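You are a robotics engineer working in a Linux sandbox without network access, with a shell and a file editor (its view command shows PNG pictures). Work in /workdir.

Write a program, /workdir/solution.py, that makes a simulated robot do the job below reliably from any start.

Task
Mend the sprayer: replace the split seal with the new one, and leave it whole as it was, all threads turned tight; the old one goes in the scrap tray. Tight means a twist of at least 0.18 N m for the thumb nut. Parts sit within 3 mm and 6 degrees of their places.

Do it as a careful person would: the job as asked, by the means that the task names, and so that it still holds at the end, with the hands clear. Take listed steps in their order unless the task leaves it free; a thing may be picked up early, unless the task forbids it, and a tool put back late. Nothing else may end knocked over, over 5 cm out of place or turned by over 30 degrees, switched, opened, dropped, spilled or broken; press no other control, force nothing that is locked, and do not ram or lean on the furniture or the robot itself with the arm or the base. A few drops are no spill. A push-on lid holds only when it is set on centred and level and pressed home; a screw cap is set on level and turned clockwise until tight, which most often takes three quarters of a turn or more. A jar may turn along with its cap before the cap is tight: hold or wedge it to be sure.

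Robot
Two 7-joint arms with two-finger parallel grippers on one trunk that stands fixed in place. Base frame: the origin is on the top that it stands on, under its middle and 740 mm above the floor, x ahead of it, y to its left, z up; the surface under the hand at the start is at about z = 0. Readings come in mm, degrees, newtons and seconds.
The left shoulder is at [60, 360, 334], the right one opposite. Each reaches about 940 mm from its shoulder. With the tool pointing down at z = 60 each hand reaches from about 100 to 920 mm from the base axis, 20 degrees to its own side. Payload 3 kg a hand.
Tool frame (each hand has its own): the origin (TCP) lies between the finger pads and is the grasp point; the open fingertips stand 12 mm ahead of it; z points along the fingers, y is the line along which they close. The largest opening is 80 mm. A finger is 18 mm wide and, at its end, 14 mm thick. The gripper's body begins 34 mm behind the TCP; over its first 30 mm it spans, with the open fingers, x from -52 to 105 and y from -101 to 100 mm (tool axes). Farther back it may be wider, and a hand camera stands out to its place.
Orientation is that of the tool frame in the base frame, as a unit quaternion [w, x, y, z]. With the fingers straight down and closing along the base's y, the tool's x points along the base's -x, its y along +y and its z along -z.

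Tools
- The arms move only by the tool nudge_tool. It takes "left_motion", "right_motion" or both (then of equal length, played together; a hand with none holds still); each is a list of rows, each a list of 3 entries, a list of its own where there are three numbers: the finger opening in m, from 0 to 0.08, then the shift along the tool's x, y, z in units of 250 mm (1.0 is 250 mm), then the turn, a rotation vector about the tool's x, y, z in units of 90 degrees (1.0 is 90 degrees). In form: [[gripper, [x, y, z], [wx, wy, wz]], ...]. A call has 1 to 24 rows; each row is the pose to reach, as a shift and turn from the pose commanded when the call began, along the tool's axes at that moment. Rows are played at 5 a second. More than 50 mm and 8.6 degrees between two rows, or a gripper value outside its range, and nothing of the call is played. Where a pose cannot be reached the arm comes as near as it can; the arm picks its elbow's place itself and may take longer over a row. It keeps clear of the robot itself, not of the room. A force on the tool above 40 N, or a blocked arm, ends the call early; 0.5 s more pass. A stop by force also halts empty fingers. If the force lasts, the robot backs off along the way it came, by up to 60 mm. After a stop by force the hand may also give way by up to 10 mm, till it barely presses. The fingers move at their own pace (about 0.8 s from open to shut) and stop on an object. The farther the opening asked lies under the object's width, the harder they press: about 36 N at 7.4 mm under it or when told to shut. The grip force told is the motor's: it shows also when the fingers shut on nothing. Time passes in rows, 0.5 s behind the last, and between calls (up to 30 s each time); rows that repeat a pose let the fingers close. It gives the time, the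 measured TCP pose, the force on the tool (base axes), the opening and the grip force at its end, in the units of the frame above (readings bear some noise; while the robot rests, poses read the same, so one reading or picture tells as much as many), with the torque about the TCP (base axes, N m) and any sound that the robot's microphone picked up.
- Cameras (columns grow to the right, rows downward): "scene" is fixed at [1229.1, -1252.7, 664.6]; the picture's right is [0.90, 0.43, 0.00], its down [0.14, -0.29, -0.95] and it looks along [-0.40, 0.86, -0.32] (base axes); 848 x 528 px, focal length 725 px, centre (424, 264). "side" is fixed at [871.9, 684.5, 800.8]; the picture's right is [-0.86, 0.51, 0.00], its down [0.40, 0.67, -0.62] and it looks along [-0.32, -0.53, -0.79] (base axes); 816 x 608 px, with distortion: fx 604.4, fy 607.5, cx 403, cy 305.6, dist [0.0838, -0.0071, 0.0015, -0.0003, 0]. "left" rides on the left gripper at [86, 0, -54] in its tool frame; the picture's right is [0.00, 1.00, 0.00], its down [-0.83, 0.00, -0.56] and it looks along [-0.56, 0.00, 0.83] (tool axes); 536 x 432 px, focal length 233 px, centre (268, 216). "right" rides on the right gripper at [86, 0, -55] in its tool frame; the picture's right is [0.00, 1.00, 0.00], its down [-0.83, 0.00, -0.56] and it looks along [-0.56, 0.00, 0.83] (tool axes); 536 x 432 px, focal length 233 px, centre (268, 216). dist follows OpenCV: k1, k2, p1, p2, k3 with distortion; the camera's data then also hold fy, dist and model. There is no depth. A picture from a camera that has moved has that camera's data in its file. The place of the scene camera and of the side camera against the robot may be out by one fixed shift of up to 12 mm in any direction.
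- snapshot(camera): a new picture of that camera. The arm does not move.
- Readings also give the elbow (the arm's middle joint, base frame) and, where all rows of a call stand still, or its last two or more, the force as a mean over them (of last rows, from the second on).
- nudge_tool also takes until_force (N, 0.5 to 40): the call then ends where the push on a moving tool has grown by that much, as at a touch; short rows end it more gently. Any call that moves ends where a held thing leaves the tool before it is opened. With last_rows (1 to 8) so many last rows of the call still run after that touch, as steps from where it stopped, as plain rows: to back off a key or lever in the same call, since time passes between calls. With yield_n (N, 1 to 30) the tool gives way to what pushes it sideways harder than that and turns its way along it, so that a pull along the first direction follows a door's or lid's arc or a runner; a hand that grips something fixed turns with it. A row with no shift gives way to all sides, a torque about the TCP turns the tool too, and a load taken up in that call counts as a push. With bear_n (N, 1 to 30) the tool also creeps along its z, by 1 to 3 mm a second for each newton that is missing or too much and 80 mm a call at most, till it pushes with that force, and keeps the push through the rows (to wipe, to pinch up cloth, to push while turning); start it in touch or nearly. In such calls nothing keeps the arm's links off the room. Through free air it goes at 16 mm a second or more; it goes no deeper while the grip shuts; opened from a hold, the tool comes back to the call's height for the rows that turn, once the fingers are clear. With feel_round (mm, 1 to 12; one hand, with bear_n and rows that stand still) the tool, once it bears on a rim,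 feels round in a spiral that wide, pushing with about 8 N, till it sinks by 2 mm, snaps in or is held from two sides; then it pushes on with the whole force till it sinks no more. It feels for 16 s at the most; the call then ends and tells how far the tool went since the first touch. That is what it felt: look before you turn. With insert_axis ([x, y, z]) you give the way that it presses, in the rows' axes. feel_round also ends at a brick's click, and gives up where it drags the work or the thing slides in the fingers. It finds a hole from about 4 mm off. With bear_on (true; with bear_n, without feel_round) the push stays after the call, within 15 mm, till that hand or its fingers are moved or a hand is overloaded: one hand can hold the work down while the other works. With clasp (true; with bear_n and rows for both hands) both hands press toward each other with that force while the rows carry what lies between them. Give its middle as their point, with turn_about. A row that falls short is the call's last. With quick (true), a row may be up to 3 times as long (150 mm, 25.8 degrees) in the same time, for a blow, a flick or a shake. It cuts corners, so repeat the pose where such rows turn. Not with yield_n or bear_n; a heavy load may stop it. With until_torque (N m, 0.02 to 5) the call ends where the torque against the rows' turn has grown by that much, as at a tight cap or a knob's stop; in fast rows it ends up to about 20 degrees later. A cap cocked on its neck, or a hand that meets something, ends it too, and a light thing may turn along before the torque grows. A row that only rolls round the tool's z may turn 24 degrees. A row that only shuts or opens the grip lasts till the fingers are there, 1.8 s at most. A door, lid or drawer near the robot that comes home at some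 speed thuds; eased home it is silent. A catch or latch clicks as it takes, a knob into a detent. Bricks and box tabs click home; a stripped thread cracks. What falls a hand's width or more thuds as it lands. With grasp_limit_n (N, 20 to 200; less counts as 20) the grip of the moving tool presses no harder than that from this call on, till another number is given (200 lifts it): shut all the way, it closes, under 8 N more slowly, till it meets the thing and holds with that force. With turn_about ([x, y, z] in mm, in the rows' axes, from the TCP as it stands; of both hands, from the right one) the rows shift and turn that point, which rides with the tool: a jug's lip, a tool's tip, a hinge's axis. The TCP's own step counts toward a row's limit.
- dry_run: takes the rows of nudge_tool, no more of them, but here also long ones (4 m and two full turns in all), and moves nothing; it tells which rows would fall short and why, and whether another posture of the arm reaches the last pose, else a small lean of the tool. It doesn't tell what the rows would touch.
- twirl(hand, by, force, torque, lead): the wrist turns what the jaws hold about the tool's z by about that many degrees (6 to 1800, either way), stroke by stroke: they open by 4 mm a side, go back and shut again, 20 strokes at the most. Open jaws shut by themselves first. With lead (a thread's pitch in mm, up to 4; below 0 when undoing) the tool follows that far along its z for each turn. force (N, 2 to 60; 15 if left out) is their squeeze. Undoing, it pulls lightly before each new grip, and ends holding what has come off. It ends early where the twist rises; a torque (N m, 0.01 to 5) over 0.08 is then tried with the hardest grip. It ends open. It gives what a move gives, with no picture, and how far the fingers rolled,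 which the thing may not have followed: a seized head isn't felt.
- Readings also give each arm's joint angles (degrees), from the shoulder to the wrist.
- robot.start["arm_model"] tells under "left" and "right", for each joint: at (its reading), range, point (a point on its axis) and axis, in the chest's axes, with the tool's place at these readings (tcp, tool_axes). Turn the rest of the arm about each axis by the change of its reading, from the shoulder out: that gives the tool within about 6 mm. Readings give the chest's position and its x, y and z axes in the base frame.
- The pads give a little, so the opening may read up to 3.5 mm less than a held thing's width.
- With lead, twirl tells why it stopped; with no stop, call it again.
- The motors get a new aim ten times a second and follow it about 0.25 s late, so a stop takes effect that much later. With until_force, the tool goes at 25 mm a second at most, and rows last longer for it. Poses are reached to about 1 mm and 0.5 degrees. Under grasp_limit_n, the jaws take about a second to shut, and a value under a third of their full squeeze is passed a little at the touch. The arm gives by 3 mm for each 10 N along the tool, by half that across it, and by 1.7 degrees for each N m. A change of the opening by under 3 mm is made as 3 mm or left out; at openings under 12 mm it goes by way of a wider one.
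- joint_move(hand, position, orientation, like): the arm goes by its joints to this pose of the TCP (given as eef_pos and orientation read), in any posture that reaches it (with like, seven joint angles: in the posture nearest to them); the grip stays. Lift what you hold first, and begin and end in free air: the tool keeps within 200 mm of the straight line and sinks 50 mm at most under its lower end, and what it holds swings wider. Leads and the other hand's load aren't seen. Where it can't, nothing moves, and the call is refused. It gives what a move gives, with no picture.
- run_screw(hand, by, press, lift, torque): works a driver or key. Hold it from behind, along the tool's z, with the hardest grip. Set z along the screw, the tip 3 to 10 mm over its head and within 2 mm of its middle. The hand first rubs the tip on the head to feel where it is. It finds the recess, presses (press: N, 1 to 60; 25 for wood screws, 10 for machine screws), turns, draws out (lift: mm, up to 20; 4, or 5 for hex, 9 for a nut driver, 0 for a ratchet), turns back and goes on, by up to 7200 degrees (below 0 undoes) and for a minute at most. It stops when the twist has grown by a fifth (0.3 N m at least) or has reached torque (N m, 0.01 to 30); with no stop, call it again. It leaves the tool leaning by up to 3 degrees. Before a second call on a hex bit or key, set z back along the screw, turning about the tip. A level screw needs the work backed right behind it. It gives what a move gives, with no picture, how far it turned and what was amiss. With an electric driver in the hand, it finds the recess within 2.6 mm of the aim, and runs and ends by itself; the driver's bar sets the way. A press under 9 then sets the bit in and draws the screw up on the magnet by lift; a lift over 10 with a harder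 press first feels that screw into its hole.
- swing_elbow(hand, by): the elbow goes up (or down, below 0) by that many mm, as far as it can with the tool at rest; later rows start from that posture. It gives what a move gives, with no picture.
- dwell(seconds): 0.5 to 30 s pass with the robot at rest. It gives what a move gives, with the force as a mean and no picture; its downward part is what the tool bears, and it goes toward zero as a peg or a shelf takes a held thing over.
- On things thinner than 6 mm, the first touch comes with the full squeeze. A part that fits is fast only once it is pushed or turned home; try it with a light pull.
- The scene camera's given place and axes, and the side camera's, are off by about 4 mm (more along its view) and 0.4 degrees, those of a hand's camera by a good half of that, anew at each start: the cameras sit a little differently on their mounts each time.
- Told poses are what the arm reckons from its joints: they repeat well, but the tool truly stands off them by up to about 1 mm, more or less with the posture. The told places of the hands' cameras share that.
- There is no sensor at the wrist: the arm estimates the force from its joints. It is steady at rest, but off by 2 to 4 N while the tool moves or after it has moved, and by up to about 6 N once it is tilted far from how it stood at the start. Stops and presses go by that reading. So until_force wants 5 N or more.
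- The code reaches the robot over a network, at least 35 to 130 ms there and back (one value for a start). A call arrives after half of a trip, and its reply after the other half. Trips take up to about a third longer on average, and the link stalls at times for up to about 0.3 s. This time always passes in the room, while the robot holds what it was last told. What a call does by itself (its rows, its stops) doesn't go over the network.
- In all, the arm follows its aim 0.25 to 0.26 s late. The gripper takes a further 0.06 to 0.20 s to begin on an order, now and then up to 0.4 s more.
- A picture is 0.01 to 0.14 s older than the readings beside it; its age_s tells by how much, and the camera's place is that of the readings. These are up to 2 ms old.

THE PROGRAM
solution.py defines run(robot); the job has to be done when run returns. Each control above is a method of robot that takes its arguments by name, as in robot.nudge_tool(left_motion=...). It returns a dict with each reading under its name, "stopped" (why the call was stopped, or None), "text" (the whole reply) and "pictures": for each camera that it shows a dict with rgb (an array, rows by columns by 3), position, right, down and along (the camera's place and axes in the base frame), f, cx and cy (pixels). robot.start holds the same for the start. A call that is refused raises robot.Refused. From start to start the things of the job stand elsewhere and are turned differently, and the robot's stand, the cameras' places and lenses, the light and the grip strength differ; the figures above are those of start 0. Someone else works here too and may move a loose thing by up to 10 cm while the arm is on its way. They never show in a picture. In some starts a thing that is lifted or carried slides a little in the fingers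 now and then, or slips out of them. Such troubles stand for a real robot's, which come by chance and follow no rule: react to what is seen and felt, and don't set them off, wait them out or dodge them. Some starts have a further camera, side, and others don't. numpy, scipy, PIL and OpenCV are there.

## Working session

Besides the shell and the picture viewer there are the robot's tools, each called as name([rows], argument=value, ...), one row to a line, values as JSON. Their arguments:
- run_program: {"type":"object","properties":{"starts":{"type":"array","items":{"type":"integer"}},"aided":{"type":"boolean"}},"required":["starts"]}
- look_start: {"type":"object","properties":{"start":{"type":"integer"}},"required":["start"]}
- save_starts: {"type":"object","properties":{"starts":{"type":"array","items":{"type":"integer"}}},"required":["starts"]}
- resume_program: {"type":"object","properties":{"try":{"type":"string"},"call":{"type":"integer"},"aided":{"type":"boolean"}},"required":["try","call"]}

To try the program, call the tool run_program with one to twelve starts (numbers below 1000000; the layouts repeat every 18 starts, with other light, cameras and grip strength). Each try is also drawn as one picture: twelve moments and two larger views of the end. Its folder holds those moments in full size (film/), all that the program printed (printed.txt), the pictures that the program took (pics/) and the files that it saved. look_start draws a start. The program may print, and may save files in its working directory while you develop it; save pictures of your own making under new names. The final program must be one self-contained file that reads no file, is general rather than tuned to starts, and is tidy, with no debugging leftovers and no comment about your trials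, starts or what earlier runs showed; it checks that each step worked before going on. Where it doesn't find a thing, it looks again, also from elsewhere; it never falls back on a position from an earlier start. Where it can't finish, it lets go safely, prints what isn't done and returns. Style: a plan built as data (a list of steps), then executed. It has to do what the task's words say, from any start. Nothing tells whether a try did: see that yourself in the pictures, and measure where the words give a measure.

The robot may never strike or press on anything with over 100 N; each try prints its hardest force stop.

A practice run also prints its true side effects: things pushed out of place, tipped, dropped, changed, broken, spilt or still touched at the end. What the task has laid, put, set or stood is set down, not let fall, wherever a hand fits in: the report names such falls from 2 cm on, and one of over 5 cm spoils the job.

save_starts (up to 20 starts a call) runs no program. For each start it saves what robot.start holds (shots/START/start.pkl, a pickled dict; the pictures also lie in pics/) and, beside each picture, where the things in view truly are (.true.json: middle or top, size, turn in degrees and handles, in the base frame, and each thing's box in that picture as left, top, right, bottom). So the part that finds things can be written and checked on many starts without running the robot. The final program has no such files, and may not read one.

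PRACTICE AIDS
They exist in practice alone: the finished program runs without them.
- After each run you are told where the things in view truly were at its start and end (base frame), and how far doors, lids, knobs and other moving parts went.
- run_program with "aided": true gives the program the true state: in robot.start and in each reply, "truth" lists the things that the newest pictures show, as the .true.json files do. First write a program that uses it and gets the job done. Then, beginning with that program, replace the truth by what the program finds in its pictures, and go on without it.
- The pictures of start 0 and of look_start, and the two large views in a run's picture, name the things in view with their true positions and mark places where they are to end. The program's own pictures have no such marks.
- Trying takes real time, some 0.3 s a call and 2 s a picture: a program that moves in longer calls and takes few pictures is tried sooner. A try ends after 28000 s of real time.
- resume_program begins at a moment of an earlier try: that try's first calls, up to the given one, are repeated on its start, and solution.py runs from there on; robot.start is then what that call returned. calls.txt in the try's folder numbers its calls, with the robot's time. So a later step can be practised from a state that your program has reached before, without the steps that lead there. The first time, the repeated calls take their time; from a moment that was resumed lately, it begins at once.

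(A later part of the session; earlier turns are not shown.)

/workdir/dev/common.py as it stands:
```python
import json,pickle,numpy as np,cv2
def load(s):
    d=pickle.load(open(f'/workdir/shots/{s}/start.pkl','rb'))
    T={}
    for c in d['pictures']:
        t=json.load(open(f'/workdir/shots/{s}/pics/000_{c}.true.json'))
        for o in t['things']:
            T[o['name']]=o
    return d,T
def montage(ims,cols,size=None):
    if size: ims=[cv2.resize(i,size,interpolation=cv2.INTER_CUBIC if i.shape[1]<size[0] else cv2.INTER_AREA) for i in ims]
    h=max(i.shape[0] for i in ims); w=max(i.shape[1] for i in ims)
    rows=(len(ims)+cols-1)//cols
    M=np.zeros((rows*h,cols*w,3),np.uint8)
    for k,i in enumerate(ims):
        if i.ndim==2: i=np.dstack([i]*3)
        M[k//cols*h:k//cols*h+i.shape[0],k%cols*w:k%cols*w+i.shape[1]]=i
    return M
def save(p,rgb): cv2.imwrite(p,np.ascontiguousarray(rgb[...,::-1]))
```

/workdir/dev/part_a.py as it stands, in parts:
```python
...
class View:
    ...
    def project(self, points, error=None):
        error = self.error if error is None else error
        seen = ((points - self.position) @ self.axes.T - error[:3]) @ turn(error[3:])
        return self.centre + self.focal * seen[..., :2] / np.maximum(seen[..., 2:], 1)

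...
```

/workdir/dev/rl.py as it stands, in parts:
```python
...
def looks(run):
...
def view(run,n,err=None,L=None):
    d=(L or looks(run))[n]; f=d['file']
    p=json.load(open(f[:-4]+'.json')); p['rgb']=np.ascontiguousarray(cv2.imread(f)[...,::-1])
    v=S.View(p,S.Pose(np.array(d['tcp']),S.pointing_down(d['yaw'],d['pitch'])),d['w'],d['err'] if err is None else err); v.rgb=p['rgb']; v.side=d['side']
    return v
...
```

run_program(starts=[18,19,20,21,22,23,24,25,26,27,28,29])

```text
start 18: the program ran to its end; ended at 1010 s after 398 calls; force stops 0; side effects: none; picture: runs/016_start18/film.png
truly, at the start (base frame, mm): spray valve middle [572.0, 91.0, 63.0], turned 88.0 degrees; new seal middle [469.0, -197.0, 21.0], turned 88.0 degrees; brass diffuser middle [573.0, 125.0, 89.0], turned 88.0 degrees; rubber bumper middle [573.0, 125.0, 101.0], turned 88.0 degrees; spray face middle [573.0, 125.0, 110.0], turned 88.0 degrees; thumb nut middle [573.0, 125.0, 126.0], turned 88.0 degrees; split seal middle [573.0, 125.0, 80.0], turned 88.0 degrees; spray scrap top [589.0, 416.0, 4.0], turned 62.0 degrees; scrap tray middle [589.0, 416.0, 14.0], turned 62.0 degrees; white parts board middle [569.0, -199.0, 8.0], turned 88.0 degrees
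truly, at the end (base frame, mm): spray valve middle [572.0, 92.0, 63.0], turned 89.0 degrees; new seal middle [574.0, 125.0, 79.0], turned 87.0 degrees; brass diffuser middle [574.0, 125.0, 89.0], turned 82.0 degrees; rubber bumper middle [574.0, 125.0, 101.0], turned 78.0 degrees; spray face middle [574.0, 125.0, 110.0], turned 39.0 degrees; thumb nut middle [573.0, 125.0, 126.0], turned -6.0 degrees; split seal middle [590.0, 417.0, 9.0], turned 88.0 degrees; spray scrap top [589.0, 416.0, 4.0], turned 62.0 degrees; scrap tray middle [589.0, 416.0, 14.0], turned 62.0 degrees; white parts board middle [569.0, -199.0, 8.0], turned 88.0 degrees
take off the spray face: the spray face slipped out of the fingers
put on the bumper: the bumper is no longer where it was
put on the spray face: the spray face slipped out of the fingers
put on the spray face: the spray face slipped out of the fingers
screw the thumb nut tight: the thumb nut does not sit in its place
Done: the sprayer has its new seal, the thumb nut is tight, the old seal is in the tray.

start 19: the program ran to its end; ended at 647 s after 290 calls; force stops 0; side effects: none; picture: runs/016_start19/film.png
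truly, at the start (base frame, mm): spray valve middle [528.0, -46.0, 63.0], turned 90.0 degrees; new seal middle [430.0, -336.0, 21.0], turned 90.0 degrees; brass diffuser middle [528.0, -13.0, 89.0], turned 90.0 degrees; rubber bumper middle [528.0, -13.0, 101.0], turned 90.0 degrees; spray face middle [528.0, -13.0, 110.0], turned 90.0 degrees; thumb nut middle [528.0, -13.0, 126.0], turned 90.0 degrees; split seal middle [528.0, -13.0, 80.0], turned 90.0 degrees; spray scrap top [588.0, 260.0, 4.0], turned 90.0 degrees; scrap tray middle [588.0, 260.0, 14.0], turned 90.0 degrees; white parts board middle [530.0, -337.0, 8.0], turned 90.0 degrees; sprayer leaflet middle [223.0, 22.0, 133.0], turned 88.0 degrees
truly, at the end (base frame, mm): spray valve middle [527.0, -46.0, 63.0], turned 90.0 degrees; new seal middle [527.0, -13.0, 79.0], turned 89.0 degrees; brass diffuser middle [528.0, -12.0, 89.0], turned 88.0 degrees; rubber bumper middle [527.0, -12.0, 101.0], turned 88.0 degrees; spray face middle [527.0, -13.0, 110.0], turned 88.0 degrees; thumb nut middle [527.0, -13.0, 126.0], turned 38.0 degrees; split seal middle [587.0, 262.0, 9.0], turned 90.0 degrees; spray scrap top [588.0, 260.0, 4.0], turned 90.0 degrees; white parts board middle [530.0, -337.0, 8.0], turned 90.0 degrees; scrap tray middle [588.0, 260.0, 14.0], turned 90.0 degrees
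Done: the sprayer has its new seal, the thumb nut is tight, the old seal is in the tray.

start 20: the program ran to its end; ended at 632 s after 290 calls; force stops 0; side effects: none; picture: runs/016_start20/film.png
truly, at the start (base frame, mm): spray valve middle [517.0, -39.0, 63.0], turned 95.0 degrees; new seal middle [449.0, -337.0, 21.0], turned 95.0 degrees; brass diffuser middle [514.0, -6.0, 89.0], turned 95.0 degrees; rubber bumper middle [514.0, -6.0, 101.0], turned 95.0 degrees; spray face middle [514.0, -6.0, 110.0], turned 95.0 degrees; thumb nut middle [514.0, -6.0, 126.0], turned 95.0 degrees; split seal middle [514.0, -6.0, 80.0], turned 95.0 degrees; spray scrap top [568.0, 226.0, 4.0], turned 80.0 degrees; white parts board middle [548.0, -328.0, 8.0], turned 95.0 degrees; scrap tray middle [568.0, 226.0, 14.0], turned 80.0 degrees; sprayer leaflet middle [200.0, 81.0, 133.0], turned 93.0 degrees
truly, at the end (base frame, mm): spray valve middle [517.0, -39.0, 63.0], turned 95.0 degrees; new seal middle [514.0, -6.0, 79.0], turned 95.0 degrees; brass diffuser middle [514.0, -6.0, 89.0], turned 95.0 degrees; rubber bumper middle [514.0, -6.0, 101.0], turned 95.0 degrees; spray face middle [514.0, -6.0, 110.0], turned 95.0 degrees; thumb nut middle [513.0, -6.0, 126.0], turned 57.0 degrees; split seal middle [567.0, 226.0, 9.0], turned 96.0 degrees; spray scrap top [568.0, 226.0, 4.0], turned 80.0 degrees; white parts board middle [548.0, -328.0, 8.0], turned 95.0 degrees; scrap tray middle [568.0, 226.0, 14.0], turned 80.0 degrees
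Done: the sprayer has its new seal, the thumb nut is tight, the old seal is in the tray.

start 21: the program ran to its end; ended at 666 s after 308 calls; force stops 0; side effects: none; picture: runs/016_start21/film.png
truly, at the start (base frame, mm): spray valve middle [534.0, -137.0, 63.0], turned 91.0 degrees; new seal middle [442.0, -429.0, 21.0], turned 91.0 degrees; brass diffuser middle [534.0, -104.0, 89.0], turned 91.0 degrees; rubber bumper middle [534.0, -104.0, 101.0], turned 91.0 degrees; spray face middle [534.0, -104.0, 110.0], turned 91.0 degrees; thumb nut middle [534.0, -104.0, 126.0], turned 91.0 degrees; split seal middle [534.0, -104.0, 80.0], turned 91.0 degrees; spray scrap top [510.0, 200.0, 4.0], turned 109.0 degrees; white parts board middle [542.0, -428.0, 8.0], turned 91.0 degrees; scrap tray middle [510.0, 200.0, 14.0], turned 109.0 degrees; sprayer leaflet middle [223.0, -55.0, 133.0], turned 96.0 degrees
truly, at the end (base frame, mm): spray valve middle [533.0, -136.0, 63.0], turned 92.0 degrees; new seal middle [531.0, -103.0, 79.0], turned 98.0 degrees; brass diffuser middle [531.0, -102.0, 89.0], turned 92.0 degrees; rubber bumper middle [531.0, -103.0, 101.0], turned 91.0 degrees; spray face middle [531.0, -103.0, 110.0], turned 95.0 degrees; thumb nut middle [531.0, -103.0, 126.0], turned 43.0 degrees; split seal middle [511.0, 202.0, 9.0], turned 91.0 degrees; spray scrap top [510.0, 200.0, 4.0], turned 109.0 degrees; white parts board middle [542.0, -428.0, 8.0], turned 91.0 degrees; scrap tray middle [510.0, 200.0, 14.0], turned 109.0 degrees
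take off the diffuser: the diffuser slipped out of the fingers
Done: the sprayer has its new seal, the thumb nut is tight, the old seal is in the tray.

start 22: the program ran to its end; ended at 705 s after 354 calls; force stops 0; side effects: none; picture: runs/016_start22/film.png
truly, at the start (base frame, mm): spray valve middle [539.0, 54.0, 63.0], turned 85.0 degrees; new seal middle [419.0, -228.0, 21.0], turned 85.0 degrees; brass diffuser middle [542.0, 87.0, 89.0], turned 85.0 degrees; rubber bumper middle [542.0, 87.0, 101.0], turned 85.0 degrees; spray face middle [542.0, 87.0, 110.0], turned 85.0 degrees; thumb nut middle [542.0, 87.0, 126.0], turned 85.0 degrees; split seal middle [542.0, 87.0, 80.0], turned 85.0 degrees; spray scrap top [585.0, 371.0, 4.0], turned 123.0 degrees; white parts board middle [519.0, -236.0, 8.0], turned 85.0 degrees; scrap tray middle [585.0, 371.0, 14.0], turned 123.0 degrees
truly, at the end (base frame, mm): spray valve middle [539.0, 54.0, 63.0], turned 85.0 degrees; new seal middle [541.0, 87.0, 79.0], turned 70.0 degrees; brass diffuser middle [541.0, 87.0, 89.0], turned 100.0 degrees; rubber bumper middle [542.0, 86.0, 101.0], turned 73.0 degrees; spray face middle [541.0, 87.0, 110.0], turned 83.0 degrees; thumb nut middle [542.0, 87.0, 126.0], turned 33.0 degrees; split seal middle [583.0, 372.0, 9.0], turned 75.0 degrees; spray scrap top [585.0, 371.0, 4.0], turned 123.0 degrees; scrap tray middle [585.0, 371.0, 14.0], turned 123.0 degrees; white parts board middle [519.0, -237.0, 8.0], turned 85.0 degrees
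put on the new seal: the new seal slipped out of the fingers
put on the new seal: the new seal did not lie well in the fingers
put on the diffuser: the diffuser slipped out of the fingers
put on the diffuser: the diffuser slipped out of the fingers
Done: the sprayer has its new seal, the thumb nut is tight, the old seal is in the tray.

start 23: the program ran to its end; ended at 997 s after 358 calls; force stops 0; side effects: none; picture: runs/016_start23/film.png
truly, at the start (base frame, mm): spray valve middle [556.0, 111.0, 63.0], turned 89.0 degrees; new seal middle [455.0, -177.0, 21.0], turned 89.0 degrees; brass diffuser middle [557.0, 145.0, 89.0], turned 89.0 degrees; rubber bumper middle [557.0, 145.0, 101.0], turned 89.0 degrees; spray face middle [557.0, 145.0, 110.0], turned 89.0 degrees; thumb nut middle [557.0, 145.0, 126.0], turned 89.0 degrees; split seal middle [557.0, 145.0, 80.0], turned 89.0 degrees; spray scrap top [566.0, 372.0, 4.0], turned 89.0 degrees; scrap tray middle [566.0, 372.0, 14.0], turned 89.0 degrees; white parts board middle [555.0, -179.0, 8.0], turned 89.0 degrees; sprayer leaflet middle [202.0, 48.0, 133.0], turned 83.0 degrees
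truly, at the end (base frame, mm): spray valve middle [556.0, 112.0, 63.0], turned 89.0 degrees; new seal middle [557.0, 145.0, 79.0], turned 87.0 degrees; brass diffuser middle [557.0, 145.0, 89.0], turned -3.0 degrees; rubber bumper middle [557.0, 146.0, 101.0], turned 86.0 degrees; spray face middle [558.0, 145.0, 110.0], turned 85.0 degrees; thumb nut middle [557.0, 145.0, 126.0], turned -5.0 degrees; split seal middle [567.0, 370.0, 9.0], turned 90.0 degrees; spray scrap top [566.0, 372.0, 4.0], turned 89.0 degrees; scrap tray middle [566.0, 372.0, 14.0], turned 89.0 degrees
put on the diffuser: the diffuser is no longer where it was
screw the thumb nut tight: the thumb nut does not sit in its place
Done: the sprayer has its new seal, the thumb nut is tight, the old seal is in the tray.

start 24: the program ran to its end; ended at 695 s after 339 calls; force stops 0; side effects: none; picture: runs/016_start24/film.png
truly, at the start (base frame, mm): spray valve middle [524.0, 46.0, 63.0], turned 86.0 degrees; new seal middle [408.0, -237.0, 21.0], turned 86.0 degrees; brass diffuser middle [527.0, 79.0, 89.0], turned 86.0 degrees; rubber bumper middle [527.0, 79.0, 101.0], turned 86.0 degrees; spray face middle [527.0, 79.0, 110.0], turned 86.0 degrees; thumb nut middle [527.0, 79.0, 126.0], turned 86.0 degrees; split seal middle [527.0, 79.0, 80.0], turned 86.0 degrees; spray scrap top [473.0, 258.0, 4.0], turned 78.0 degrees; white parts board middle [508.0, -244.0, 8.0], turned 86.0 degrees; scrap tray middle [473.0, 258.0, 14.0], turned 78.0 degrees
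truly, at the end (base frame, mm): spray valve middle [524.0, 47.0, 63.0], turned 87.0 degrees; new seal middle [526.0, 80.0, 79.0], turned 85.0 degrees; brass diffuser middle [526.0, 80.0, 89.0], turned 85.0 degrees; rubber bumper middle [526.0, 80.0, 101.0], turned 85.0 degrees; spray face middle [526.0, 80.0, 110.0], turned 85.0 degrees; thumb nut middle [526.0, 80.0, 126.0], turned 35.0 degrees; split seal middle [471.0, 258.0, 9.0], turned 86.0 degrees; spray scrap top [473.0, 258.0, 4.0], turned 78.0 degrees; scrap tray middle [473.0, 258.0, 14.0], turned 78.0 degrees; white parts board middle [508.0, -244.0, 8.0], turned 86.0 degrees
screw the thumb nut tight: the thumb nut did not lie well in the fingers
screw the thumb nut tight: the thumb nut did not lie well in the fingers
Done: the sprayer has its new seal, the thumb nut is tight, the old seal is in the tray.

start 25: the program ran to its end; ended at 562 s after 316 calls; force stops 0; side effects: none; picture: runs/016_start25/film.png
truly, at the start (base frame, mm): spray valve middle [540.0, 9.0, 63.0], turned 86.0 degrees; new seal middle [424.0, -274.0, 21.0], turned 86.0 degrees; brass diffuser middle [542.0, 42.0, 89.0], turned 86.0 degrees; rubber bumper middle [542.0, 42.0, 101.0], turned 86.0 degrees; spray face middle [542.0, 42.0, 110.0], turned 86.0 degrees; thumb nut middle [542.0, 42.0, 126.0], turned 86.0 degrees; split seal middle [542.0, 42.0, 80.0], turned 86.0 degrees; spray scrap top [499.0, 252.0, 4.0], turned 71.0 degrees; scrap tray middle [499.0, 252.0, 14.0], turned 71.0 degrees; white parts board middle [524.0, -281.0, 8.0], turned 86.0 degrees; sprayer leaflet middle [228.0, 31.0, 133.0], turned 92.0 degrees
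truly, at the end (base frame, mm): spray valve middle [540.0, 9.0, 63.0], turned 86.0 degrees; new seal middle [542.0, 43.0, 80.0], turned 86.0 degrees; brass diffuser middle [541.0, 43.0, 90.0], turned 86.0 degrees; rubber bumper middle [442.0, 173.0, 7.0], turned 105.0 degrees; spray face middle [504.0, -329.0, 17.0], turned 86.0 degrees; thumb nut middle [511.0, -233.0, 16.0], turned -98.0 degrees; split seal middle [499.0, 257.0, 9.0], turned 86.0 degrees; spray scrap top [500.0, 256.0, 4.0], turned 70.0 degrees; white parts board middle [524.0, -281.0, 8.0], turned 86.0 degrees; scrap tray middle [500.0, 256.0, 14.0], turned 70.0 degrees
take off the bumper: the bumper slipped out of the fingers
put on the bumper: the bumper is not to be seen
put on the bumper: the bumper is not to be seen
put on the bumper: the bumper is not to be seen
put on the bumper: the bumper is not to be seen
put on the bumper: the bumper is not to be seen
put on the bumper: the bumper is not to be seen
Not done: put on the bumper; put on the spray face; screw the thumb nut tight.

start 26: the program ran to its end; ended at 633 s after 290 calls; force stops 0; side effects: none; picture: runs/016_start26/film.png
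truly, at the start (base frame, mm): spray valve middle [582.0, 8.0, 63.0], turned 85.0 degrees; new seal middle [462.0, -273.0, 21.0], turned 85.0 degrees; brass diffuser middle [585.0, 41.0, 89.0], turned 85.0 degrees; rubber bumper middle [585.0, 41.0, 101.0], turned 85.0 degrees; spray face middle [585.0, 41.0, 110.0], turned 85.0 degrees; thumb nut middle [585.0, 41.0, 126.0], turned 85.0 degrees; split seal middle [585.0, 41.0, 80.0], turned 85.0 degrees; spray scrap top [554.0, 278.0, 4.0], turned 107.0 degrees; scrap tray middle [554.0, 278.0, 14.0], turned 107.0 degrees; white parts board middle [561.0, -282.0, 8.0], turned 85.0 degrees; sprayer leaflet middle [208.0, 42.0, 133.0], turned 97.0 degrees
truly, at the end (base frame, mm): spray valve middle [582.0, 8.0, 63.0], turned 85.0 degrees; new seal middle [585.0, 41.0, 79.0], turned 70.0 degrees; brass diffuser middle [585.0, 41.0, 89.0], turned 83.0 degrees; rubber bumper middle [585.0, 41.0, 101.0], turned 82.0 degrees; spray face middle [585.0, 41.0, 110.0], turned 79.0 degrees; thumb nut middle [585.0, 41.0, 126.0], turned 33.0 degrees; split seal middle [555.0, 277.0, 9.0], turned 84.0 degrees; spray scrap top [555.0, 278.0, 4.0], turned 107.0 degrees; scrap tray middle [555.0, 278.0, 14.0], turned 107.0 degrees; white parts board middle [562.0, -282.0, 8.0], turned 85.0 degrees
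Done: the sprayer has its new seal, the thumb nut is tight, the old seal is in the tray.

start 27: the program ran to its end; ended at 959 s after 349 calls; force stops 0; side effects: none; picture: runs/016_start27/film.png
truly, at the start (base frame, mm): spray valve middle [486.0, 110.0, 63.0], turned 94.0 degrees; new seal middle [411.0, -186.0, 21.0], turned 94.0 degrees; brass diffuser middle [484.0, 143.0, 89.0], turned 94.0 degrees; rubber bumper middle [484.0, 143.0, 101.0], turned 94.0 degrees; spray face middle [484.0, 143.0, 110.0], turned 94.0 degrees; thumb nut middle [484.0, 143.0, 126.0], turned 94.0 degrees; split seal middle [484.0, 143.0, 80.0], turned 94.0 degrees; spray scrap top [528.0, 459.0, 4.0], turned 85.0 degrees; white parts board middle [510.0, -180.0, 8.0], turned 94.0 degrees; scrap tray middle [528.0, 459.0, 14.0], turned 85.0 degrees
truly, at the end (base frame, mm): spray valve middle [486.0, 110.0, 63.0], turned 94.0 degrees; new seal middle [483.0, 143.0, 79.0], turned 94.0 degrees; brass diffuser middle [483.0, 144.0, 89.0], turned 93.0 degrees; rubber bumper middle [483.0, 143.0, 101.0], turned 92.0 degrees; spray face middle [484.0, 143.0, 110.0], turned 92.0 degrees; thumb nut middle [484.0, 143.0, 126.0], turned -3.0 degrees; split seal middle [528.0, 457.0, 9.0], turned 94.0 degrees; spray scrap top [528.0, 458.0, 4.0], turned 85.0 degrees; scrap tray middle [528.0, 458.0, 14.0], turned 85.0 degrees; white parts board middle [511.0, -180.0, 8.0], turned 94.0 degrees
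screw the thumb nut tight: the thumb nut does not sit in its place
Done: the sprayer has its new seal, the thumb nut is tight, the old seal is in the tray.

start 28: the program ran to its end; ended at 817 s after 342 calls; force stops 0; side effects: spray nut on the floor; picture: runs/016_start28/film.png
truly, at the start (base frame, mm): spray valve middle [513.0, 53.0, 63.0], turned 90.0 degrees; new seal middle [420.0, -238.0, 21.0], turned 90.0 degrees; brass diffuser middle [513.0, 87.0, 89.0], turned 90.0 degrees; rubber bumper middle [513.0, 87.0, 101.0], turned 90.0 degrees; spray face middle [513.0, 87.0, 110.0], turned 90.0 degrees; thumb nut middle [513.0, 87.0, 126.0], turned 90.0 degrees; split seal middle [513.0, 87.0, 80.0], turned 90.0 degrees; spray scrap top [511.0, 339.0, 4.0], turned 76.0 degrees; scrap tray middle [511.0, 339.0, 14.0], turned 76.0 degrees; white parts board middle [520.0, -237.0, 8.0], turned 90.0 degrees
truly, at the end (base frame, mm): spray valve middle [512.0, 55.0, 63.0], turned 91.0 degrees; new seal middle [512.0, 88.0, 80.0], turned 91.0 degrees; brass diffuser middle [512.0, 88.0, 90.0], turned 73.0 degrees; rubber bumper middle [513.0, 88.0, 102.0], turned 110.0 degrees; spray face middle [512.0, 88.0, 111.0], turned 107.0 degrees; thumb nut middle [923.0, 201.0, -732.0], turned -23.0 degrees; split seal middle [513.0, 341.0, 9.0], turned 90.0 degrees; spray scrap top [511.0, 339.0, 4.0], turned 76.0 degrees; scrap tray middle [511.0, 339.0, 14.0], turned 76.0 degrees; white parts board middle [520.0, -237.0, 8.0], turned 90.0 degrees
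put on the diffuser: the diffuser slipped out of the fingers
screw the thumb nut tight: the thumb nut slipped out of the fingers
screw the thumb nut tight: the thumb nut does not come tight
screw the thumb nut tight: the thumb nut is no longer where it was
screw the thumb nut tight: the right hand did not get where it was sent
screw the thumb nut tight: the right hand did not get where it was sent
screw the thumb nut tight: the right hand did not get where it was sent
Not done: screw the thumb nut tight.

start 29: the program ran to its end; ended at 977 s after 394 calls; force stops 0; side effects: none; picture: runs/016_start29/film.png
truly, at the start (base frame, mm): spray valve middle [533.0, 8.0, 63.0], turned 94.0 degrees; new seal middle [461.0, -289.0, 21.0], turned 94.0 degrees; brass diffuser middle [530.0, 41.0, 89.0], turned 94.0 degrees; rubber bumper middle [530.0, 41.0, 101.0], turned 94.0 degrees; spray face middle [530.0, 41.0, 110.0], turned 94.0 degrees; thumb nut middle [530.0, 41.0, 126.0], turned 94.0 degrees; split seal middle [530.0, 41.0, 80.0], turned 94.0 degrees; spray scrap top [607.0, 311.0, 4.0], turned 62.0 degrees; white parts board middle [560.0, -281.0, 8.0], turned 94.0 degrees; scrap tray middle [607.0, 311.0, 14.0], turned 62.0 degrees
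truly, at the end (base frame, mm): spray valve middle [533.0, 8.0, 63.0], turned 95.0 degrees; new seal middle [531.0, 42.0, 79.0], turned 94.0 degrees; brass diffuser middle [531.0, 41.0, 89.0], turned 98.0 degrees; rubber bumper middle [531.0, 42.0, 101.0], turned 9.0 degrees; spray face middle [530.0, 42.0, 110.0], turned 96.0 degrees; thumb nut middle [530.0, 42.0, 126.0], turned -4.0 degrees; split seal middle [607.0, 310.0, 9.0], turned 95.0 degrees; spray scrap top [608.0, 311.0, 4.0], turned 62.0 degrees; scrap tray middle [608.0, 311.0, 14.0], turned 62.0 degrees; white parts board middle [561.0, -281.0, 8.0], turned 95.0 degrees
take off the bumper: the bumper slipped out of the fingers
put on the bumper: the bumper did not lie well in the fingers
put on the spray face: the spray face slipped out of the fingers
screw the thumb nut tight: the thumb nut does not sit in its place
Done: the sprayer has its new seal, the thumb nut is tight, the old seal is in the tray.
```

```bash
cd /workdir; for s in 18 23 27 29 19; do echo "--- $s"; awk '/===== screw the thumb/{f=1} f' runs/016_start$s/log.txt | grep -E "twirl|seen_on_stem|##|bears|sank|felt" | awk '/twirl/{n++; if($0!~/torque|come off/) next} {print n, $0}' | cut -c1-200 | head -16; done
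```

```text
--- 18
  490.6 r nudge aim [573.2 125.5 141.1] err [-0.5 -0.2 -4.1] w 25.9/30.6 F [-0.9  1.2  2.6] Mz 0.04 q [  14.9   36.4 -119.6]  stopped in row 3 (right hand): it sank and bears again, or is held fro
10  635.6 r twirl aim [572.6 125.2 133.2] err [ 0.1 -0.2 -1. ] w 40.2/0.0 F [0.  0.7 2. ] Mz 0.04 q [ 25.5  22.2 -52.8] 108.0 the twist at the wrist rose to the torque asked for
12  662.2 r twirl aim [572.3 125.1 133.2] err [-0.1  0.3 -0.4] w 40.9/0.1 F [-0.6  0.8  1.5] Mz 0.09 q [  16.7   33.9 -118.1] 1.0 the twist at the wrist rose to the torque asked for
12       fit seen_on_stem n2 r13.1 [572.3 125.1 119.3] -> [571.3 125.  117.4] tilt 0.0 q 0.79
12       fit seen_on_stem n2 r13.1 [572.3 125.1 125.3] -> [572.9 124.9 120.1] tilt 0.0 q 0.74
12 ## screw the thumb nut tight: the thumb nut does not sit in its place
12       fit seen_on_stem n2 r13.1 [572.3 125.1 119.3] -> [573.3 124.7 117.7] tilt 0.0 q 0.79
12       fit seen_on_stem n2 r13.1 [572.3 125.1 125.3] -> [571.8 124.8 120.7] tilt 0.0 q 0.73
14  799.5 r twirl aim [573.  125.6 134.3] err [-0.1  0.3  7.3] w 25.5/17.9 F [-0.5  0.2  2.2] Mz -0.11 q [   9.4   45.2 -195.3] -620.0 it has come off its thread and is still held
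14  816.2 r nudge aim [576.4 125.6 141.1] err [-2.6  0.  -5.1] w 25.5/30.3 F [-0.5 -0.3  1.4] Mz 0.07 q [  17.7   32.7 -121.1]  stopped in row 3 (right hand): it sank and bears again, or is held fro
24  962.6 r twirl aim [573.7 125.1 133.2] err [-0.5  0.5  0.2] w 40.9/0.1 F [-1.4  1.2  2.1] Mz 0.13 q [ 27.   20.3 -43.9] 108.0 the twist at the wrist rose to the torque asked for
26  998.4 r twirl aim [573.3 125.1 133.1] err [-0.   0.5  0.3] w 40.6/0.1 F [-1.4 -0.2  1.3] Mz 0.1 q [  17.4   33.  -114.2] 1.0 the twist at the wrist rose to the torque asked for
26       fit seen_on_stem n2 r13.1 [573.4 125.1 119.3] -> [573.3 125.1 119.1] tilt 0.0 q 0.75
26       fit seen_on_stem n2 r13.1 [573.4 125.1 125.3] -> [573.9 124.9 121.3] tilt 0.0 q 0.73
26 ## Done: the sprayer has its new seal, the thumb nut is tight, the old seal is in the tray.
--- 23
  451.9 r nudge aim [558.  146.4 141.2] err [ 0.  -0.7 -4.7] w 25.9/30.4 F [-0.2  1.3  0.7] Mz 0.04 q [  16.6   37.3 -116.9]  stopped in row 3 (right hand): it sank and bears again, or is held fro
11  621.3 r twirl aim [556.8 146.1 133.7] err [ 0.6 -0.3  0.2] w 40.1/0.1 F [ 0.4  0.9 -1.1] Mz 0.07 q [  19.4   33.3 -111.3] 2.0 the twist at the wrist rose to the torque asked for
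13  647.0 r twirl aim [556.8 146.3 133.7] err [ 0.4 -0.4 -0.2] w 40.0/0.1 F [ 0.   0.8 -0.6] Mz 0.04 q [  19.2   33.6 -113.7] 2.0 the twist at the wrist rose to the torque asked for
13       fit seen_on_stem n2 r13.1 [556.8 146.2 119.3] -> [555.7 146.3 117.1] tilt 0.0 q 0.79
13       fit seen_on_stem n2 r13.1 [556.8 146.2 125.3] -> [556.2 146.6 122.7] tilt 0.0 q 0.60
13 ## screw the thumb nut tight: the thumb nut does not sit in its place
13       fit seen_on_stem n2 r13.1 [556.8 146.2 119.3] -> [557.2 146.3 119. ] tilt 0.0 q 0.77
13       fit seen_on_stem n2 r13.1 [556.8 146.2 125.3] -> [556.8 146.  120.9] tilt 0.0 q 0.76
15  784.2 r twirl aim [557.2 145.9 134.6] err [-0.2  0.5  7. ] w 25.6/18.9 F [-0.4  2.  -2.3] Mz 0.01 q [  12.    45.  -194.6] -620.0 it has come off its thread and is still held
15  799.5 r nudge aim [560.1 146.6 141.6] err [-2.9 -0.9 -5.2] w 25.4/30.5 F [0.3 1.8 0.4] Mz -0.02 q [  19.9   32.6 -119.8]  stopped in row 3 (right hand): it sank and bears again, or is held fro
25  957.2 r twirl aim [557.2 146.8 133.9] err [ 0.1 -1.3  0.7] w 40.6/0.1 F [0.3 1.7 0.1] Mz -0.04 q [ 30.   19.4 -38.2] 108.0 the twist at the wrist rose to the torque asked for
27  984.9 r twirl aim [557.3 146.7 134.5] err [-0.  -0.8 -0. ] w 40.7/0.0 F [0.3 1.  0.5] Mz 0.02 q [  20.1   32.5 -109.9] 2.0 the twist at the wrist rose to the torque asked for
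27       fit seen_on_stem n2 r13.1 [557.2 146.9 119.3] -> [556.7 146.9 118. ] tilt 0.0 q 0.79
27       fit seen_on_stem n2 r13.1 [557.2 146.9 125.3] -> [557.7 146.8 120.2] tilt 0.0 q 0.73
27 ## Done: the sprayer has its new seal, the thumb nut is tight, the old seal is in the tray.
--- 27
  429.1 r nudge aim [484.9 143.2 141.5] err [-0.3 -0.1 -3.4] w 25.8/29.0 F [ 0.5 -1.2 -1. ] Mz -0.02 q [  11.    45.1 -107.5]  stopped in row 3 (right hand): it sank and bears again, or is held fro
10  578.4 r twirl aim [483.3 143.1 136. ] err [ 1.   0.2 -0.7] w 40.7/0.0 F [ 1.4  0.3 -1.8] Mz -0.17 q [ 29.6  22.4 -27.4] 126.0 the twist at the wrist rose to the torque asked for
12  608.5 r twirl aim [483.3 143.4 135.1] err [0.1 0.4 0.2] w 40.7/0.2 F [ 0.4  0.1 -2.2] Mz -0.15 q [ 20.   33.7 -86.6] 19.0 the twist at the wrist rose to the torque asked for
12       fit seen_on_stem n2 r13.1 [483.3 143.2 119.3] -> [482.5 143.1 117.4] tilt 0.0 q 0.79
12       fit seen_on_stem n2 r13.1 [483.3 143.2 125.3] -> [483.6 143.3 119.7] tilt 0.0 q 0.76
12 ## screw the thumb nut tight: the thumb nut does not sit in its place
12       fit seen_on_stem n2 r13.1 [483.3 143.2 119.3] -> [483.5 142.8 118.9] tilt 0.0 q 0.69
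12       fit seen_on_stem n2 r13.1 [483.3 143.2 125.3] -> [482.8 142.7 121.7] tilt 0.0 q 0.69
14  745.5 r twirl aim [483.9 143.4 135.9] err [ 0.7 -0.5  8. ] w 25.8/17.2 F [ 1.1 -0.5 -0.6] Mz -0.03 q [   6.9   51.2 -193.8] -630.0 it has come off its thread and is still held
14  769.4 r nudge aim [485.1 143.7 143.8] err [-0.8 -0.2 -4.7] w 25.5/27.3 F [ 1.1 -1.3 -0.8] Mz -0.06 q [  17.4   37.  -111.7]  stopped in row 3 (right hand): it sank and bears again, or is held fro
24  918.8 r twirl aim [483.7 142.6 134.9] err [ 0.1  0.6 -0.2] w 40.7/0.1 F [ 0.6 -0.3 -0.4] Mz -0.12 q [33.2 18.5 -9.4] 132.0 the twist at the wrist rose to the torque asked for
26  947.3 r twirl aim [483.4 142.6 134.8] err [ 0.3  1.  -0.3] w 39.9/0.0 F [ 1.4 -0.3 -0.5] Mz -0.17 q [  17.4   36.8 -105.1] 2.0 the twist at the wrist rose to the torque asked for
26       fit seen_on_stem n2 r13.1 [483.4 142.6 119.3] -> [483.2 143.5 118.9] tilt 0.0 q 0.74
26       fit seen_on_stem n2 r13.1 [483.4 142.6 125.3] -> [483.5 143.3 120.4] tilt 0.0 q 0.73
26 ## Done: the sprayer has its new seal, the thumb nut is tight, the old seal is in the tray.
--- 29
  469.3 r nudge aim [531.   40.7 142.8] err [-1.2  0.9 -5. ] w 25.9/33.4 F [-1.8  0.6 -0.8] Mz -0.14 q [   5.3   37.3 -121.7]  stopped in row 3 (right hand): it sank and bears again, or is held fro
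10  620.5 r twirl aim [530.5  41.  133.2] err [-0.2  1.2  0.4] w 40.6/0.0 F [-0.4 -0.3  0.6] Mz -0.08 q [ 15.7  26.1 -56.3] 108.0 the twist at the wrist rose to the torque asked for
12  648.2 r twirl aim [530.3  40.9 133.4] err [0.2 1.  0.2] w 40.6/0.3 F [ 0.1 -1.  -1.6] Mz -0.05 q [  8.1  34.3 -98.7] 20.0 the twist at the wrist rose to the torque asked for
12       fit seen_on_stem n2 r13.1 [530.4  41.  119.3] -> [529.5  41.4 116.8] tilt 0.0 q 0.74
12       fit seen_on_stem n2 r13.1 [530.4  41.  125.3] -> [531.3  41.4 122.2] tilt 0.0 q 0.51
12 ## screw the thumb nut tight: the thumb nut does not sit in its place
12       fit seen_on_stem n2 r13.1 [530.4  41.  119.3] -> [531.1  41.4 118.6] tilt 0.0 q 0.71
12       fit seen_on_stem n2 r13.1 [530.4  41.  125.3] -> [530.5  41.2 121.7] tilt 0.0 q 0.68
14  782.0 r twirl aim [530.   41.7 135.7] err [ 0.5 -0.1  8. ] w 26.2/18.8 F [-0.1  0.4 -1.7] Mz -0.1 q [  -7.6   52.6 -193.5] -620.0 it has come off its thread and is still held
14  795.1 r nudge aim [532.5  41.4 144.3] err [-0.2  0.4 -5.4] w 25.6/32.0 F [1.  0.4 1.4] Mz -0.07 q [   3.6   39.4 -120.9]  stopped in row 3 (right hand): it sank and bears again, or is held fro
24  939.3 r twirl aim [531.   41.6 136.3] err [-0.8  0.2 -0.1] w 41.0/0.0 F [ 1.6  1.  -0.2] Mz -0.08 q [ 17.4  24.2 -45.5] 108.0 the twist at the wrist rose to the torque asked for
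26  966.2 r twirl aim [531.   41.6 135.9] err [ 0.5  0.2 -0.2] w 40.6/0.0 F [-1.   0.4  0.2] Mz -0.03 q [   4.9   37.8 -115.3] 2.0 the twist at the wrist rose to the torque asked for
26       fit seen_on_stem n2 r13.1 [530.9  41.8 119.3] -> [531.2  42.  118.3] tilt 0.0 q 0.70
26       fit seen_on_stem n2 r13.1 [530.9  41.8 125.3] -> [531.6  41.7 120.5] tilt 0.0 q 0.68
26 ## Done: the sprayer has its new seal, the thumb nut is tight, the old seal is in the tray.
--- 19
  446.7 r nudge aim [529.6 -12.9 141.8] err [-0.8  0.1 -3.7] w 25.8/29.0 F [ 0.5 -1.1 -0.9] Mz 0.08 q [ -16.8   55.9 -116.6]  stopped in row 3 (right hand): it sank and bears again, or is held fro
10  606.5 r twirl aim [527.6 -12.1 134.6] err [ 0.2 -0.5 -0.1] w 40.5/0.0 F [-1.2 -1.7 -3.1] Mz -0.01 q [ 10.3  26.6 -56.1] 108.0 the twist at the wrist rose to the torque asked for
12  634.8 r twirl aim [527.9 -12.1 134.5] err [ 0.5 -0.5  0.1] w 39.9/0.1 F [ 0.5  0.8 -1.6] Mz 0.1 q [  -1.9   39.1 -121.9] 2.0 the twist at the wrist rose to the torque asked for
12       fit seen_on_stem n2 r13.1 [527.7 -12.1 119.3] -> [527.9 -11.9 118.7] tilt 0.0 q 0.74
12       fit seen_on_stem n2 r13.1 [527.7 -12.1 125.3] -> [528.2 -12.  119.7] tilt 0.0 q 0.75
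12 ## Done: the sprayer has its new seal, the thumb nut is tight, the old seal is in the tray.
```

```bash
cd /workdir && awk '/===== screw the thumb/{f=1} f' runs/016_start28/log.txt | grep -v spot_part | cut -c1-190 | sed 's/ err \[[-0-9., ]*\]$//' | awk 'NR>14' | head -64
```

```text
 441.7 r nudge aim [ 504.4 -190.4   57.1] err [-0.5 -0.1 -0.1] w 25.9/28.8 F [-0.6 -0.4 -2.8] Mz -0.11 q [11.1  8.4 27.5]  
 446.8 r nudge aim [427.3  52.8 152. ] err [ 0.6  0.3 -0.5] w 25.9/28.9 F [-2.1 -2.9 -1.7] Mz -0.04 q [  1.1  47.3 -91.2]  
 447.9 r nudge aim [416.8  86.  165. ] err [ 0.5 -0.1  0. ] w 11.6/0.1 F [-1.6 -2.4 -1.3] Mz 0.13 q [   1.4   51.4 -108.7]  stopped in row 3 (right hand): the held thing left the tool; the c
## screw the thumb nut tight: the thumb nut slipped out of the fingers
 449.4 r nudge aim [417.3  85.9 165. ] err [0.  0.1 0.1] w 44.3/0.0 F [-2.  -1.7 -0.9] Mz -0.05 q [   1.4   51.3 -108.8]  
 454.4 r nudge aim [439.3  85.9 165. ] err [-0.4  0.3  0.1] w 44.3/0.0 F [-1.   0.9 -0.3] Mz 0.13 q [27.1 23.  36. ]  
 455.8 r nudge aim [442.3  85.9 165. ] err [-0.1 -0.3 -0.4] w 44.3/0.0 F [-0.7 -0.2  1.6] Mz 0.05 q [30.6 19.3 56. ]  
      look 71 right tcp [442.2, 85.6, 164.6] yaw 0.11 pitch 0.0 w 44.3
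 457.5 r nudge aim [427.6 108.3 165. ] err [ 0.3 -0.   0.4] w 44.3/0.1 F [-2.2 -1.  -2.2] Mz -0.07 q [35.1 17.3 73.1]  
 458.9 r nudge aim [427.6 108.3  53.5] err [0.4 0.3 0.1] w 44.3/0.0 F [-2.7 -2.4 -0.9] Mz -0.02 q [38.2 13.1 76.4]  
      look 72 right tcp [428.0, 108.6, 53.6] yaw -14.93 pitch 0.0 w 44.3
      fit confirm n2 r13.1 [427.6 108.3   7.5] -> [430.5 109.2   1.2] tilt 2.7 q 0.87
      fit confirm n1 r13.1 [430.5 109.2   1.2] -> [430.5 109.2   1.2] tilt 2.7 q 0.88
 459.9 r nudge aim [430.5 109.2  35.9] err [ 0.3  0.4 -0.3] w 44.3/0.1 F [-1.2 -1.6 -0.1] Mz 0.08 q [38.9 12.2 76.9]  
 461.9 r nudge aim [430.5 109.2  15.2] err [-0.  -0.   0.2] w 44.3/0.1 F [-2.5 -2.6  0.8] Mz 0.11 q [39.7 11.2 77.4]  
      look 73 right tcp [430.5, 109.2, 15.4] yaw -14.93 pitch 0.0 w 44.3
      fit confirm n1 r13.1 [430.5 109.2   1.2] -> [430.3 108.8   1.2] tilt 0.0 q 0.64
      fit confirm n1 r13.1 [430.3 108.8   1.2] -> [430.2 108.8   1.2] tilt 0.0 q 0.64
 463.3 r nudge aim [430.5 109.2  15.3] err [ 0.1 -0.   0.2] w 26.2/21.9 F [-2.4 -2.5  1. ] Mz 0.09 q [39.7 11.2 77.4]  
 464.6 r nudge aim [430.6 109.2  50.4] err [-0.2 -0.5  0. ] w 25.9/29.4 F [-1.8 -1.4 -0.2] Mz -0.04 q [36.9 14.3 77.3]  
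 466.6 r nudge aim [430.5 109.  165. ] err [-0.7  0.9 -0.2] w 25.9/29.2 F [-0.6  0.9 -1.6] Mz -0.01 q [34.  18.4 73.5]  
 471.6 r nudge aim [478.1  89.6 165. ] err [0.1 0.3 0.2] w 25.9/28.7 F [-1.2 -1.4  0. ] Mz -0.06 q [  6.4  43.6 -84.3]  
 473.2 r nudge aim [486.8  86.  165. ] err [-0.2  0.4 -0.4] w 25.9/28.7 F [-2.3 -0.6  0.3] Mz 0.05 q [   1.1   49.3 -111.9]  
      look 74 right tcp [486.6, 86.4, 164.6] yaw 179.89 pitch 0.0 w 25.9
      fit find_stem n1 r4.2 [511.8  86.    0. ] -> [511.3  86.5   0. ] tilt 0.0 q 0.80
      fit find_stem n1 r4.2 [511.3  86.5   0. ] -> [511.5  86.5   0. ] tilt 0.0 q 0.57
      fit check_load n1 r13.1 [486.9  86.4 150.3] -> [486.5  87.5 150.3] tilt 0.3 q 0.71
      fit check_load n1 r13.1 [486.9  86.4 150.3] -> [484.   86.7 148.8] tilt 0.3 q 0.81
      fit check_load n1 r13.1 [484.   86.7 148.8] -> [483.4  86.7 148.4] tilt 0.2 q 0.80
 474.2 r nudge aim [514.1  86.2 155.1] err [-0.7  0.6 -0.5] w 25.9/29.0 F [-2.  -0.8 -1.5] Mz 0.02 q [   2.5   47.1 -113.5]  
 475.2 r nudge aim [514.1  86.2 146.1] err [ 0.1 -0.4 -0.6] w 25.9/28.9 F [-2.3 -1.4 -1.8] Mz 0.05 q [   2.9   46.3 -113.2]  
 476.0 r nudge aim [514.1  86.2 143.1] err [ 0.2 -0.2  0.4] w 25.9/28.4 F [-2.8 -1.3  0.3] Mz -0.02 q [   3.    46.2 -113.1]  
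 493.2 r nudge aim [514.1  86.1 143.2] err [ 1.3 -3.1 -3.3] w 25.9/28.9 F [0.3 0.3 5. ] Mz -0.16 q [   3.    45.6 -114. ]  
 501.1 r twirl aim [515.4  83.  139.9] err [-2.5  1.  -2.8] w 41.3/0.1 F [-0.2 -1.5 -0.5] Mz 0.04 q [29.5 15.9 21.9] 150.0 
 502.4 r nudge aim [512.9  84.  137.1] err [ 0.   0.  -0.1] w 44.3/0.1 F [-0.2 -1.5 -0.6] Mz 0.05 q [29.5 15.9 21.9]  
 507.0 r nudge aim [511.5  86.5 137.1] err [0.8 0.1 0.2] w 44.3/0.1 F [-0.8 -1.4 -1.1] Mz 0.06 q [   6.5   41.9 -114.8]  
 515.7 r twirl aim [511.8  86.5 137.1] err [-0.6 -0.3  0.4] w 40.8/0.0 F [-1.6 -2.   0.5] Mz -0.03 q [30.5 15.1 21.8] 150.0 
 517.0 r nudge aim [511.2  86.2 137.5] err [ 0.1  0.1 -0.1] w 44.8/0.1 F [-1.7 -1.6 -0.5] Mz -0.12 q [30.4 15.2 21.6]  
 521.6 r nudge aim [511.5  86.5 137.5] err [ 0.4  0.6 -0.4] w 44.8/0.1 F [-2.8 -2.9 -1. ] Mz 0.04 q [   7.4   41.1 -115.2]  
 530.3 r twirl aim [511.6  86.7 137.3] err [-0.1  0.1 -0.2] w 40.8/0.0 F [ 0.5 -1.1 -0.4] Mz 0.06 q [31.  14.6 21. ] 150.0 
 531.6 r nudge aim [511.5  86.8 137.1] err [-0.1  0.   0. ] w 44.8/0.1 F [ 1.3 -0.8 -0.6] Mz 0.07 q [31.4 14.3 21.6]  
 536.2 r nudge aim [511.5  86.5 137.1] err [ 0.5  0.4 -0.4] w 44.8/0.1 F [-1.2 -0.8 -1.6] Mz -0.06 q [   7.9   40.5 -115.5]  
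 544.9 r twirl aim [511.7  86.6 137. ] err [-1.3  0.4 -0.5] w 41.0/0.0 F [-1.9 -1.  -0.9] Mz -0.02 q [32.1 13.6 22. ] 150.0 
 546.2 r nudge aim [510.4  87.  136.5] err [ 0.1 -0.1  0.1] w 44.0/0.1 F [-1.5 -1.1 -1.1] Mz -0.01 q [31.7 13.9 21.5]  
 551.0 r nudge aim [511.5  86.5 136.5] err [ 0.6 -0.5 -0.2] w 44.0/0.0 F [-0.8 -2.3 -1.3] Mz 0.05 q [   8.    40.3 -115.8]  
 560.0 r twirl aim [511.7  86.3 136.5] err [ 0.6 -0.1 -0.6] w 14.3/0.1 F [-2.4 -1.8 -0.8] Mz 0.02 q [31.7 13.7 20.2] 150.0 
 561.4 r nudge aim [512.3  86.2 135.9] err [-0.2  0.   0.1] w 44.3/0.0 F [-2.3 -2.8 -0.5] Mz 0.01 q [32.1 13.4 20.8]  
 566.0 r nudge aim [511.5  86.5 135.9] err [ 0.2 -0.2 -0.1] w 44.3/0.0 F [-0.4 -2.7 -2.3] Mz -0.13 q [   8.7   39.5 -115.6]  
 575.5 r twirl aim [511.6  86.4 135.9] err [ 0.2  0.2 -0.2] w 14.3/0.0 F [-1.5 -1.1 -2. ] Mz -0.14 q [32.5 13.  21.2] 150.0 
 576.8 r nudge aim [511.8  86.6 135.7] err [ 0.  -0.2  0.7] w 44.3/0.1 F [-2.3 -1.6 -2. ] Mz -0.11 q [32.4 13.1 20.9]  
 581.6 r nudge aim [511.5  86.5 135.9] err [ 0.6 -0.6  0.3] w 44.3/0.0 F [-1.4 -0.4 -0.4] Mz 0.0 q [   8.6   39.4 -116.4]  
 602.7 r twirl aim [511.7  86.3 136. ] err [ 1.5  1.  -0.4] w 14.3/0.0 F [-1.7 -1.6  0.5] Mz 0.12 q [34.5 10.8 29.9] 150.0 
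 604.0 r nudge aim [513.2  87.3 135.6] err [0.  0.1 0. ] w 44.3/0.0 F [-1.7 -1.6  0.4] Mz 0.15 q [34.5 10.8 29.9]  
 609.0 r nudge aim [511.5  86.5 135.6] err [ 0.1 -0.6 -0.3] w 44.3/0.1 F [-1.8  0.7 -3.3] Mz 0.04 q [   8.7   39.3 -116.1]  
 618.0 r twirl aim [511.5  86.3 135.5] err [ 0.9  0.9 -0.7] w 14.3/0.1 F [-2.2 -1.7  2.6] Mz -0.05 q [32.9 12.5 20.7] 150.0 
 619.4 r nudge aim [512.4  87.2 134.8] err [ 0.4 -0.5  0. ] w 44.3/0.0 F [-4.  -1.3  2.5] Mz -0.09 q [32.8 12.6 20.5]  
 624.1 r nudge aim [511.5  86.5 134.8] err [0.7 0.2 0.6] w 44.3/0.1 F [ 0.2 -2.5 -2.3] Mz -0.01 q [   9.    39.1 -116.4]  
 633.5 r twirl aim [511.7  86.6 135. ] err [1.5 1.2 0.6] w 14.3/0.0 F [-2.  -1.8 -0.6] Mz -0.07 q [33.  12.4 20.4] 150.0 
 634.8 r nudge aim [513.2  87.8 135.6] err [ 0.   0.  -0.1] w 44.3/0.0 F [-2.  -1.7 -0.7] Mz -0.06 q [33.  12.4 20.4]  
 639.4 r nudge aim [511.5  86.5 135.6] err [ 0.  -0.6  0.2] w 44.3/0.0 F [-2.4 -2.9 -0.9] Mz -0.05 q [   8.8   39.1 -116.6]  
 648.4 r twirl aim [511.5  86.3 135.6] err [0.3 0.6 0.3] w 14.3/0.1 F [-2.7 -0.5 -0.8] Mz -0.07 q [33.2 12.3 20.6] 150.0 
 649.7 r nudge aim [511.8  86.9 135.9] err [ 0.   0.  -0.1] w 44.3/0.0 F [-2.7 -0.5 -0.8] Mz -0.08 q [33.2 12.3 20.6]  
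 654.5 r nudge aim [511.5  86.5 135.9] err [ 0.2 -0.2  0.1] w 44.3/0.1 F [-0.5 -1.9 -0.8] Mz 0.03 q [   9.2   38.8 -116.4]  
 663.5 r twirl aim [511.6  86.4 135.9] err [0.6 0.7 0.1] w 14.3/0.1 F [-1.2 -2.3 -0.3] Mz -0.07 q [33.1 12.3 20.1] 150.0 
```

```bash
cd /workdir && cat > dev/t8.py <<'EOF'
from rl import *
run='016_start28'; L=looks(run)
ims=[]
for n in (69,70,72,73,74):
    v=view(run,n,None,L); c=v.project(v.tool.place+np.array([0,0,-8.]) if n in(70,73,74) else v.tool.place+[0,0,-40]).astype(int)
    ims.append(cv2.resize(v.rgb[max(0,c[1]-70):c[1]+50,c[0]-60:c[0]+60],(360,360),interpolation=cv2.INTER_CUBIC))
save('/workdir/out/a.png',montage(ims,5))
EOF
cd dev; python t8.py
```

```text
(no output)
```

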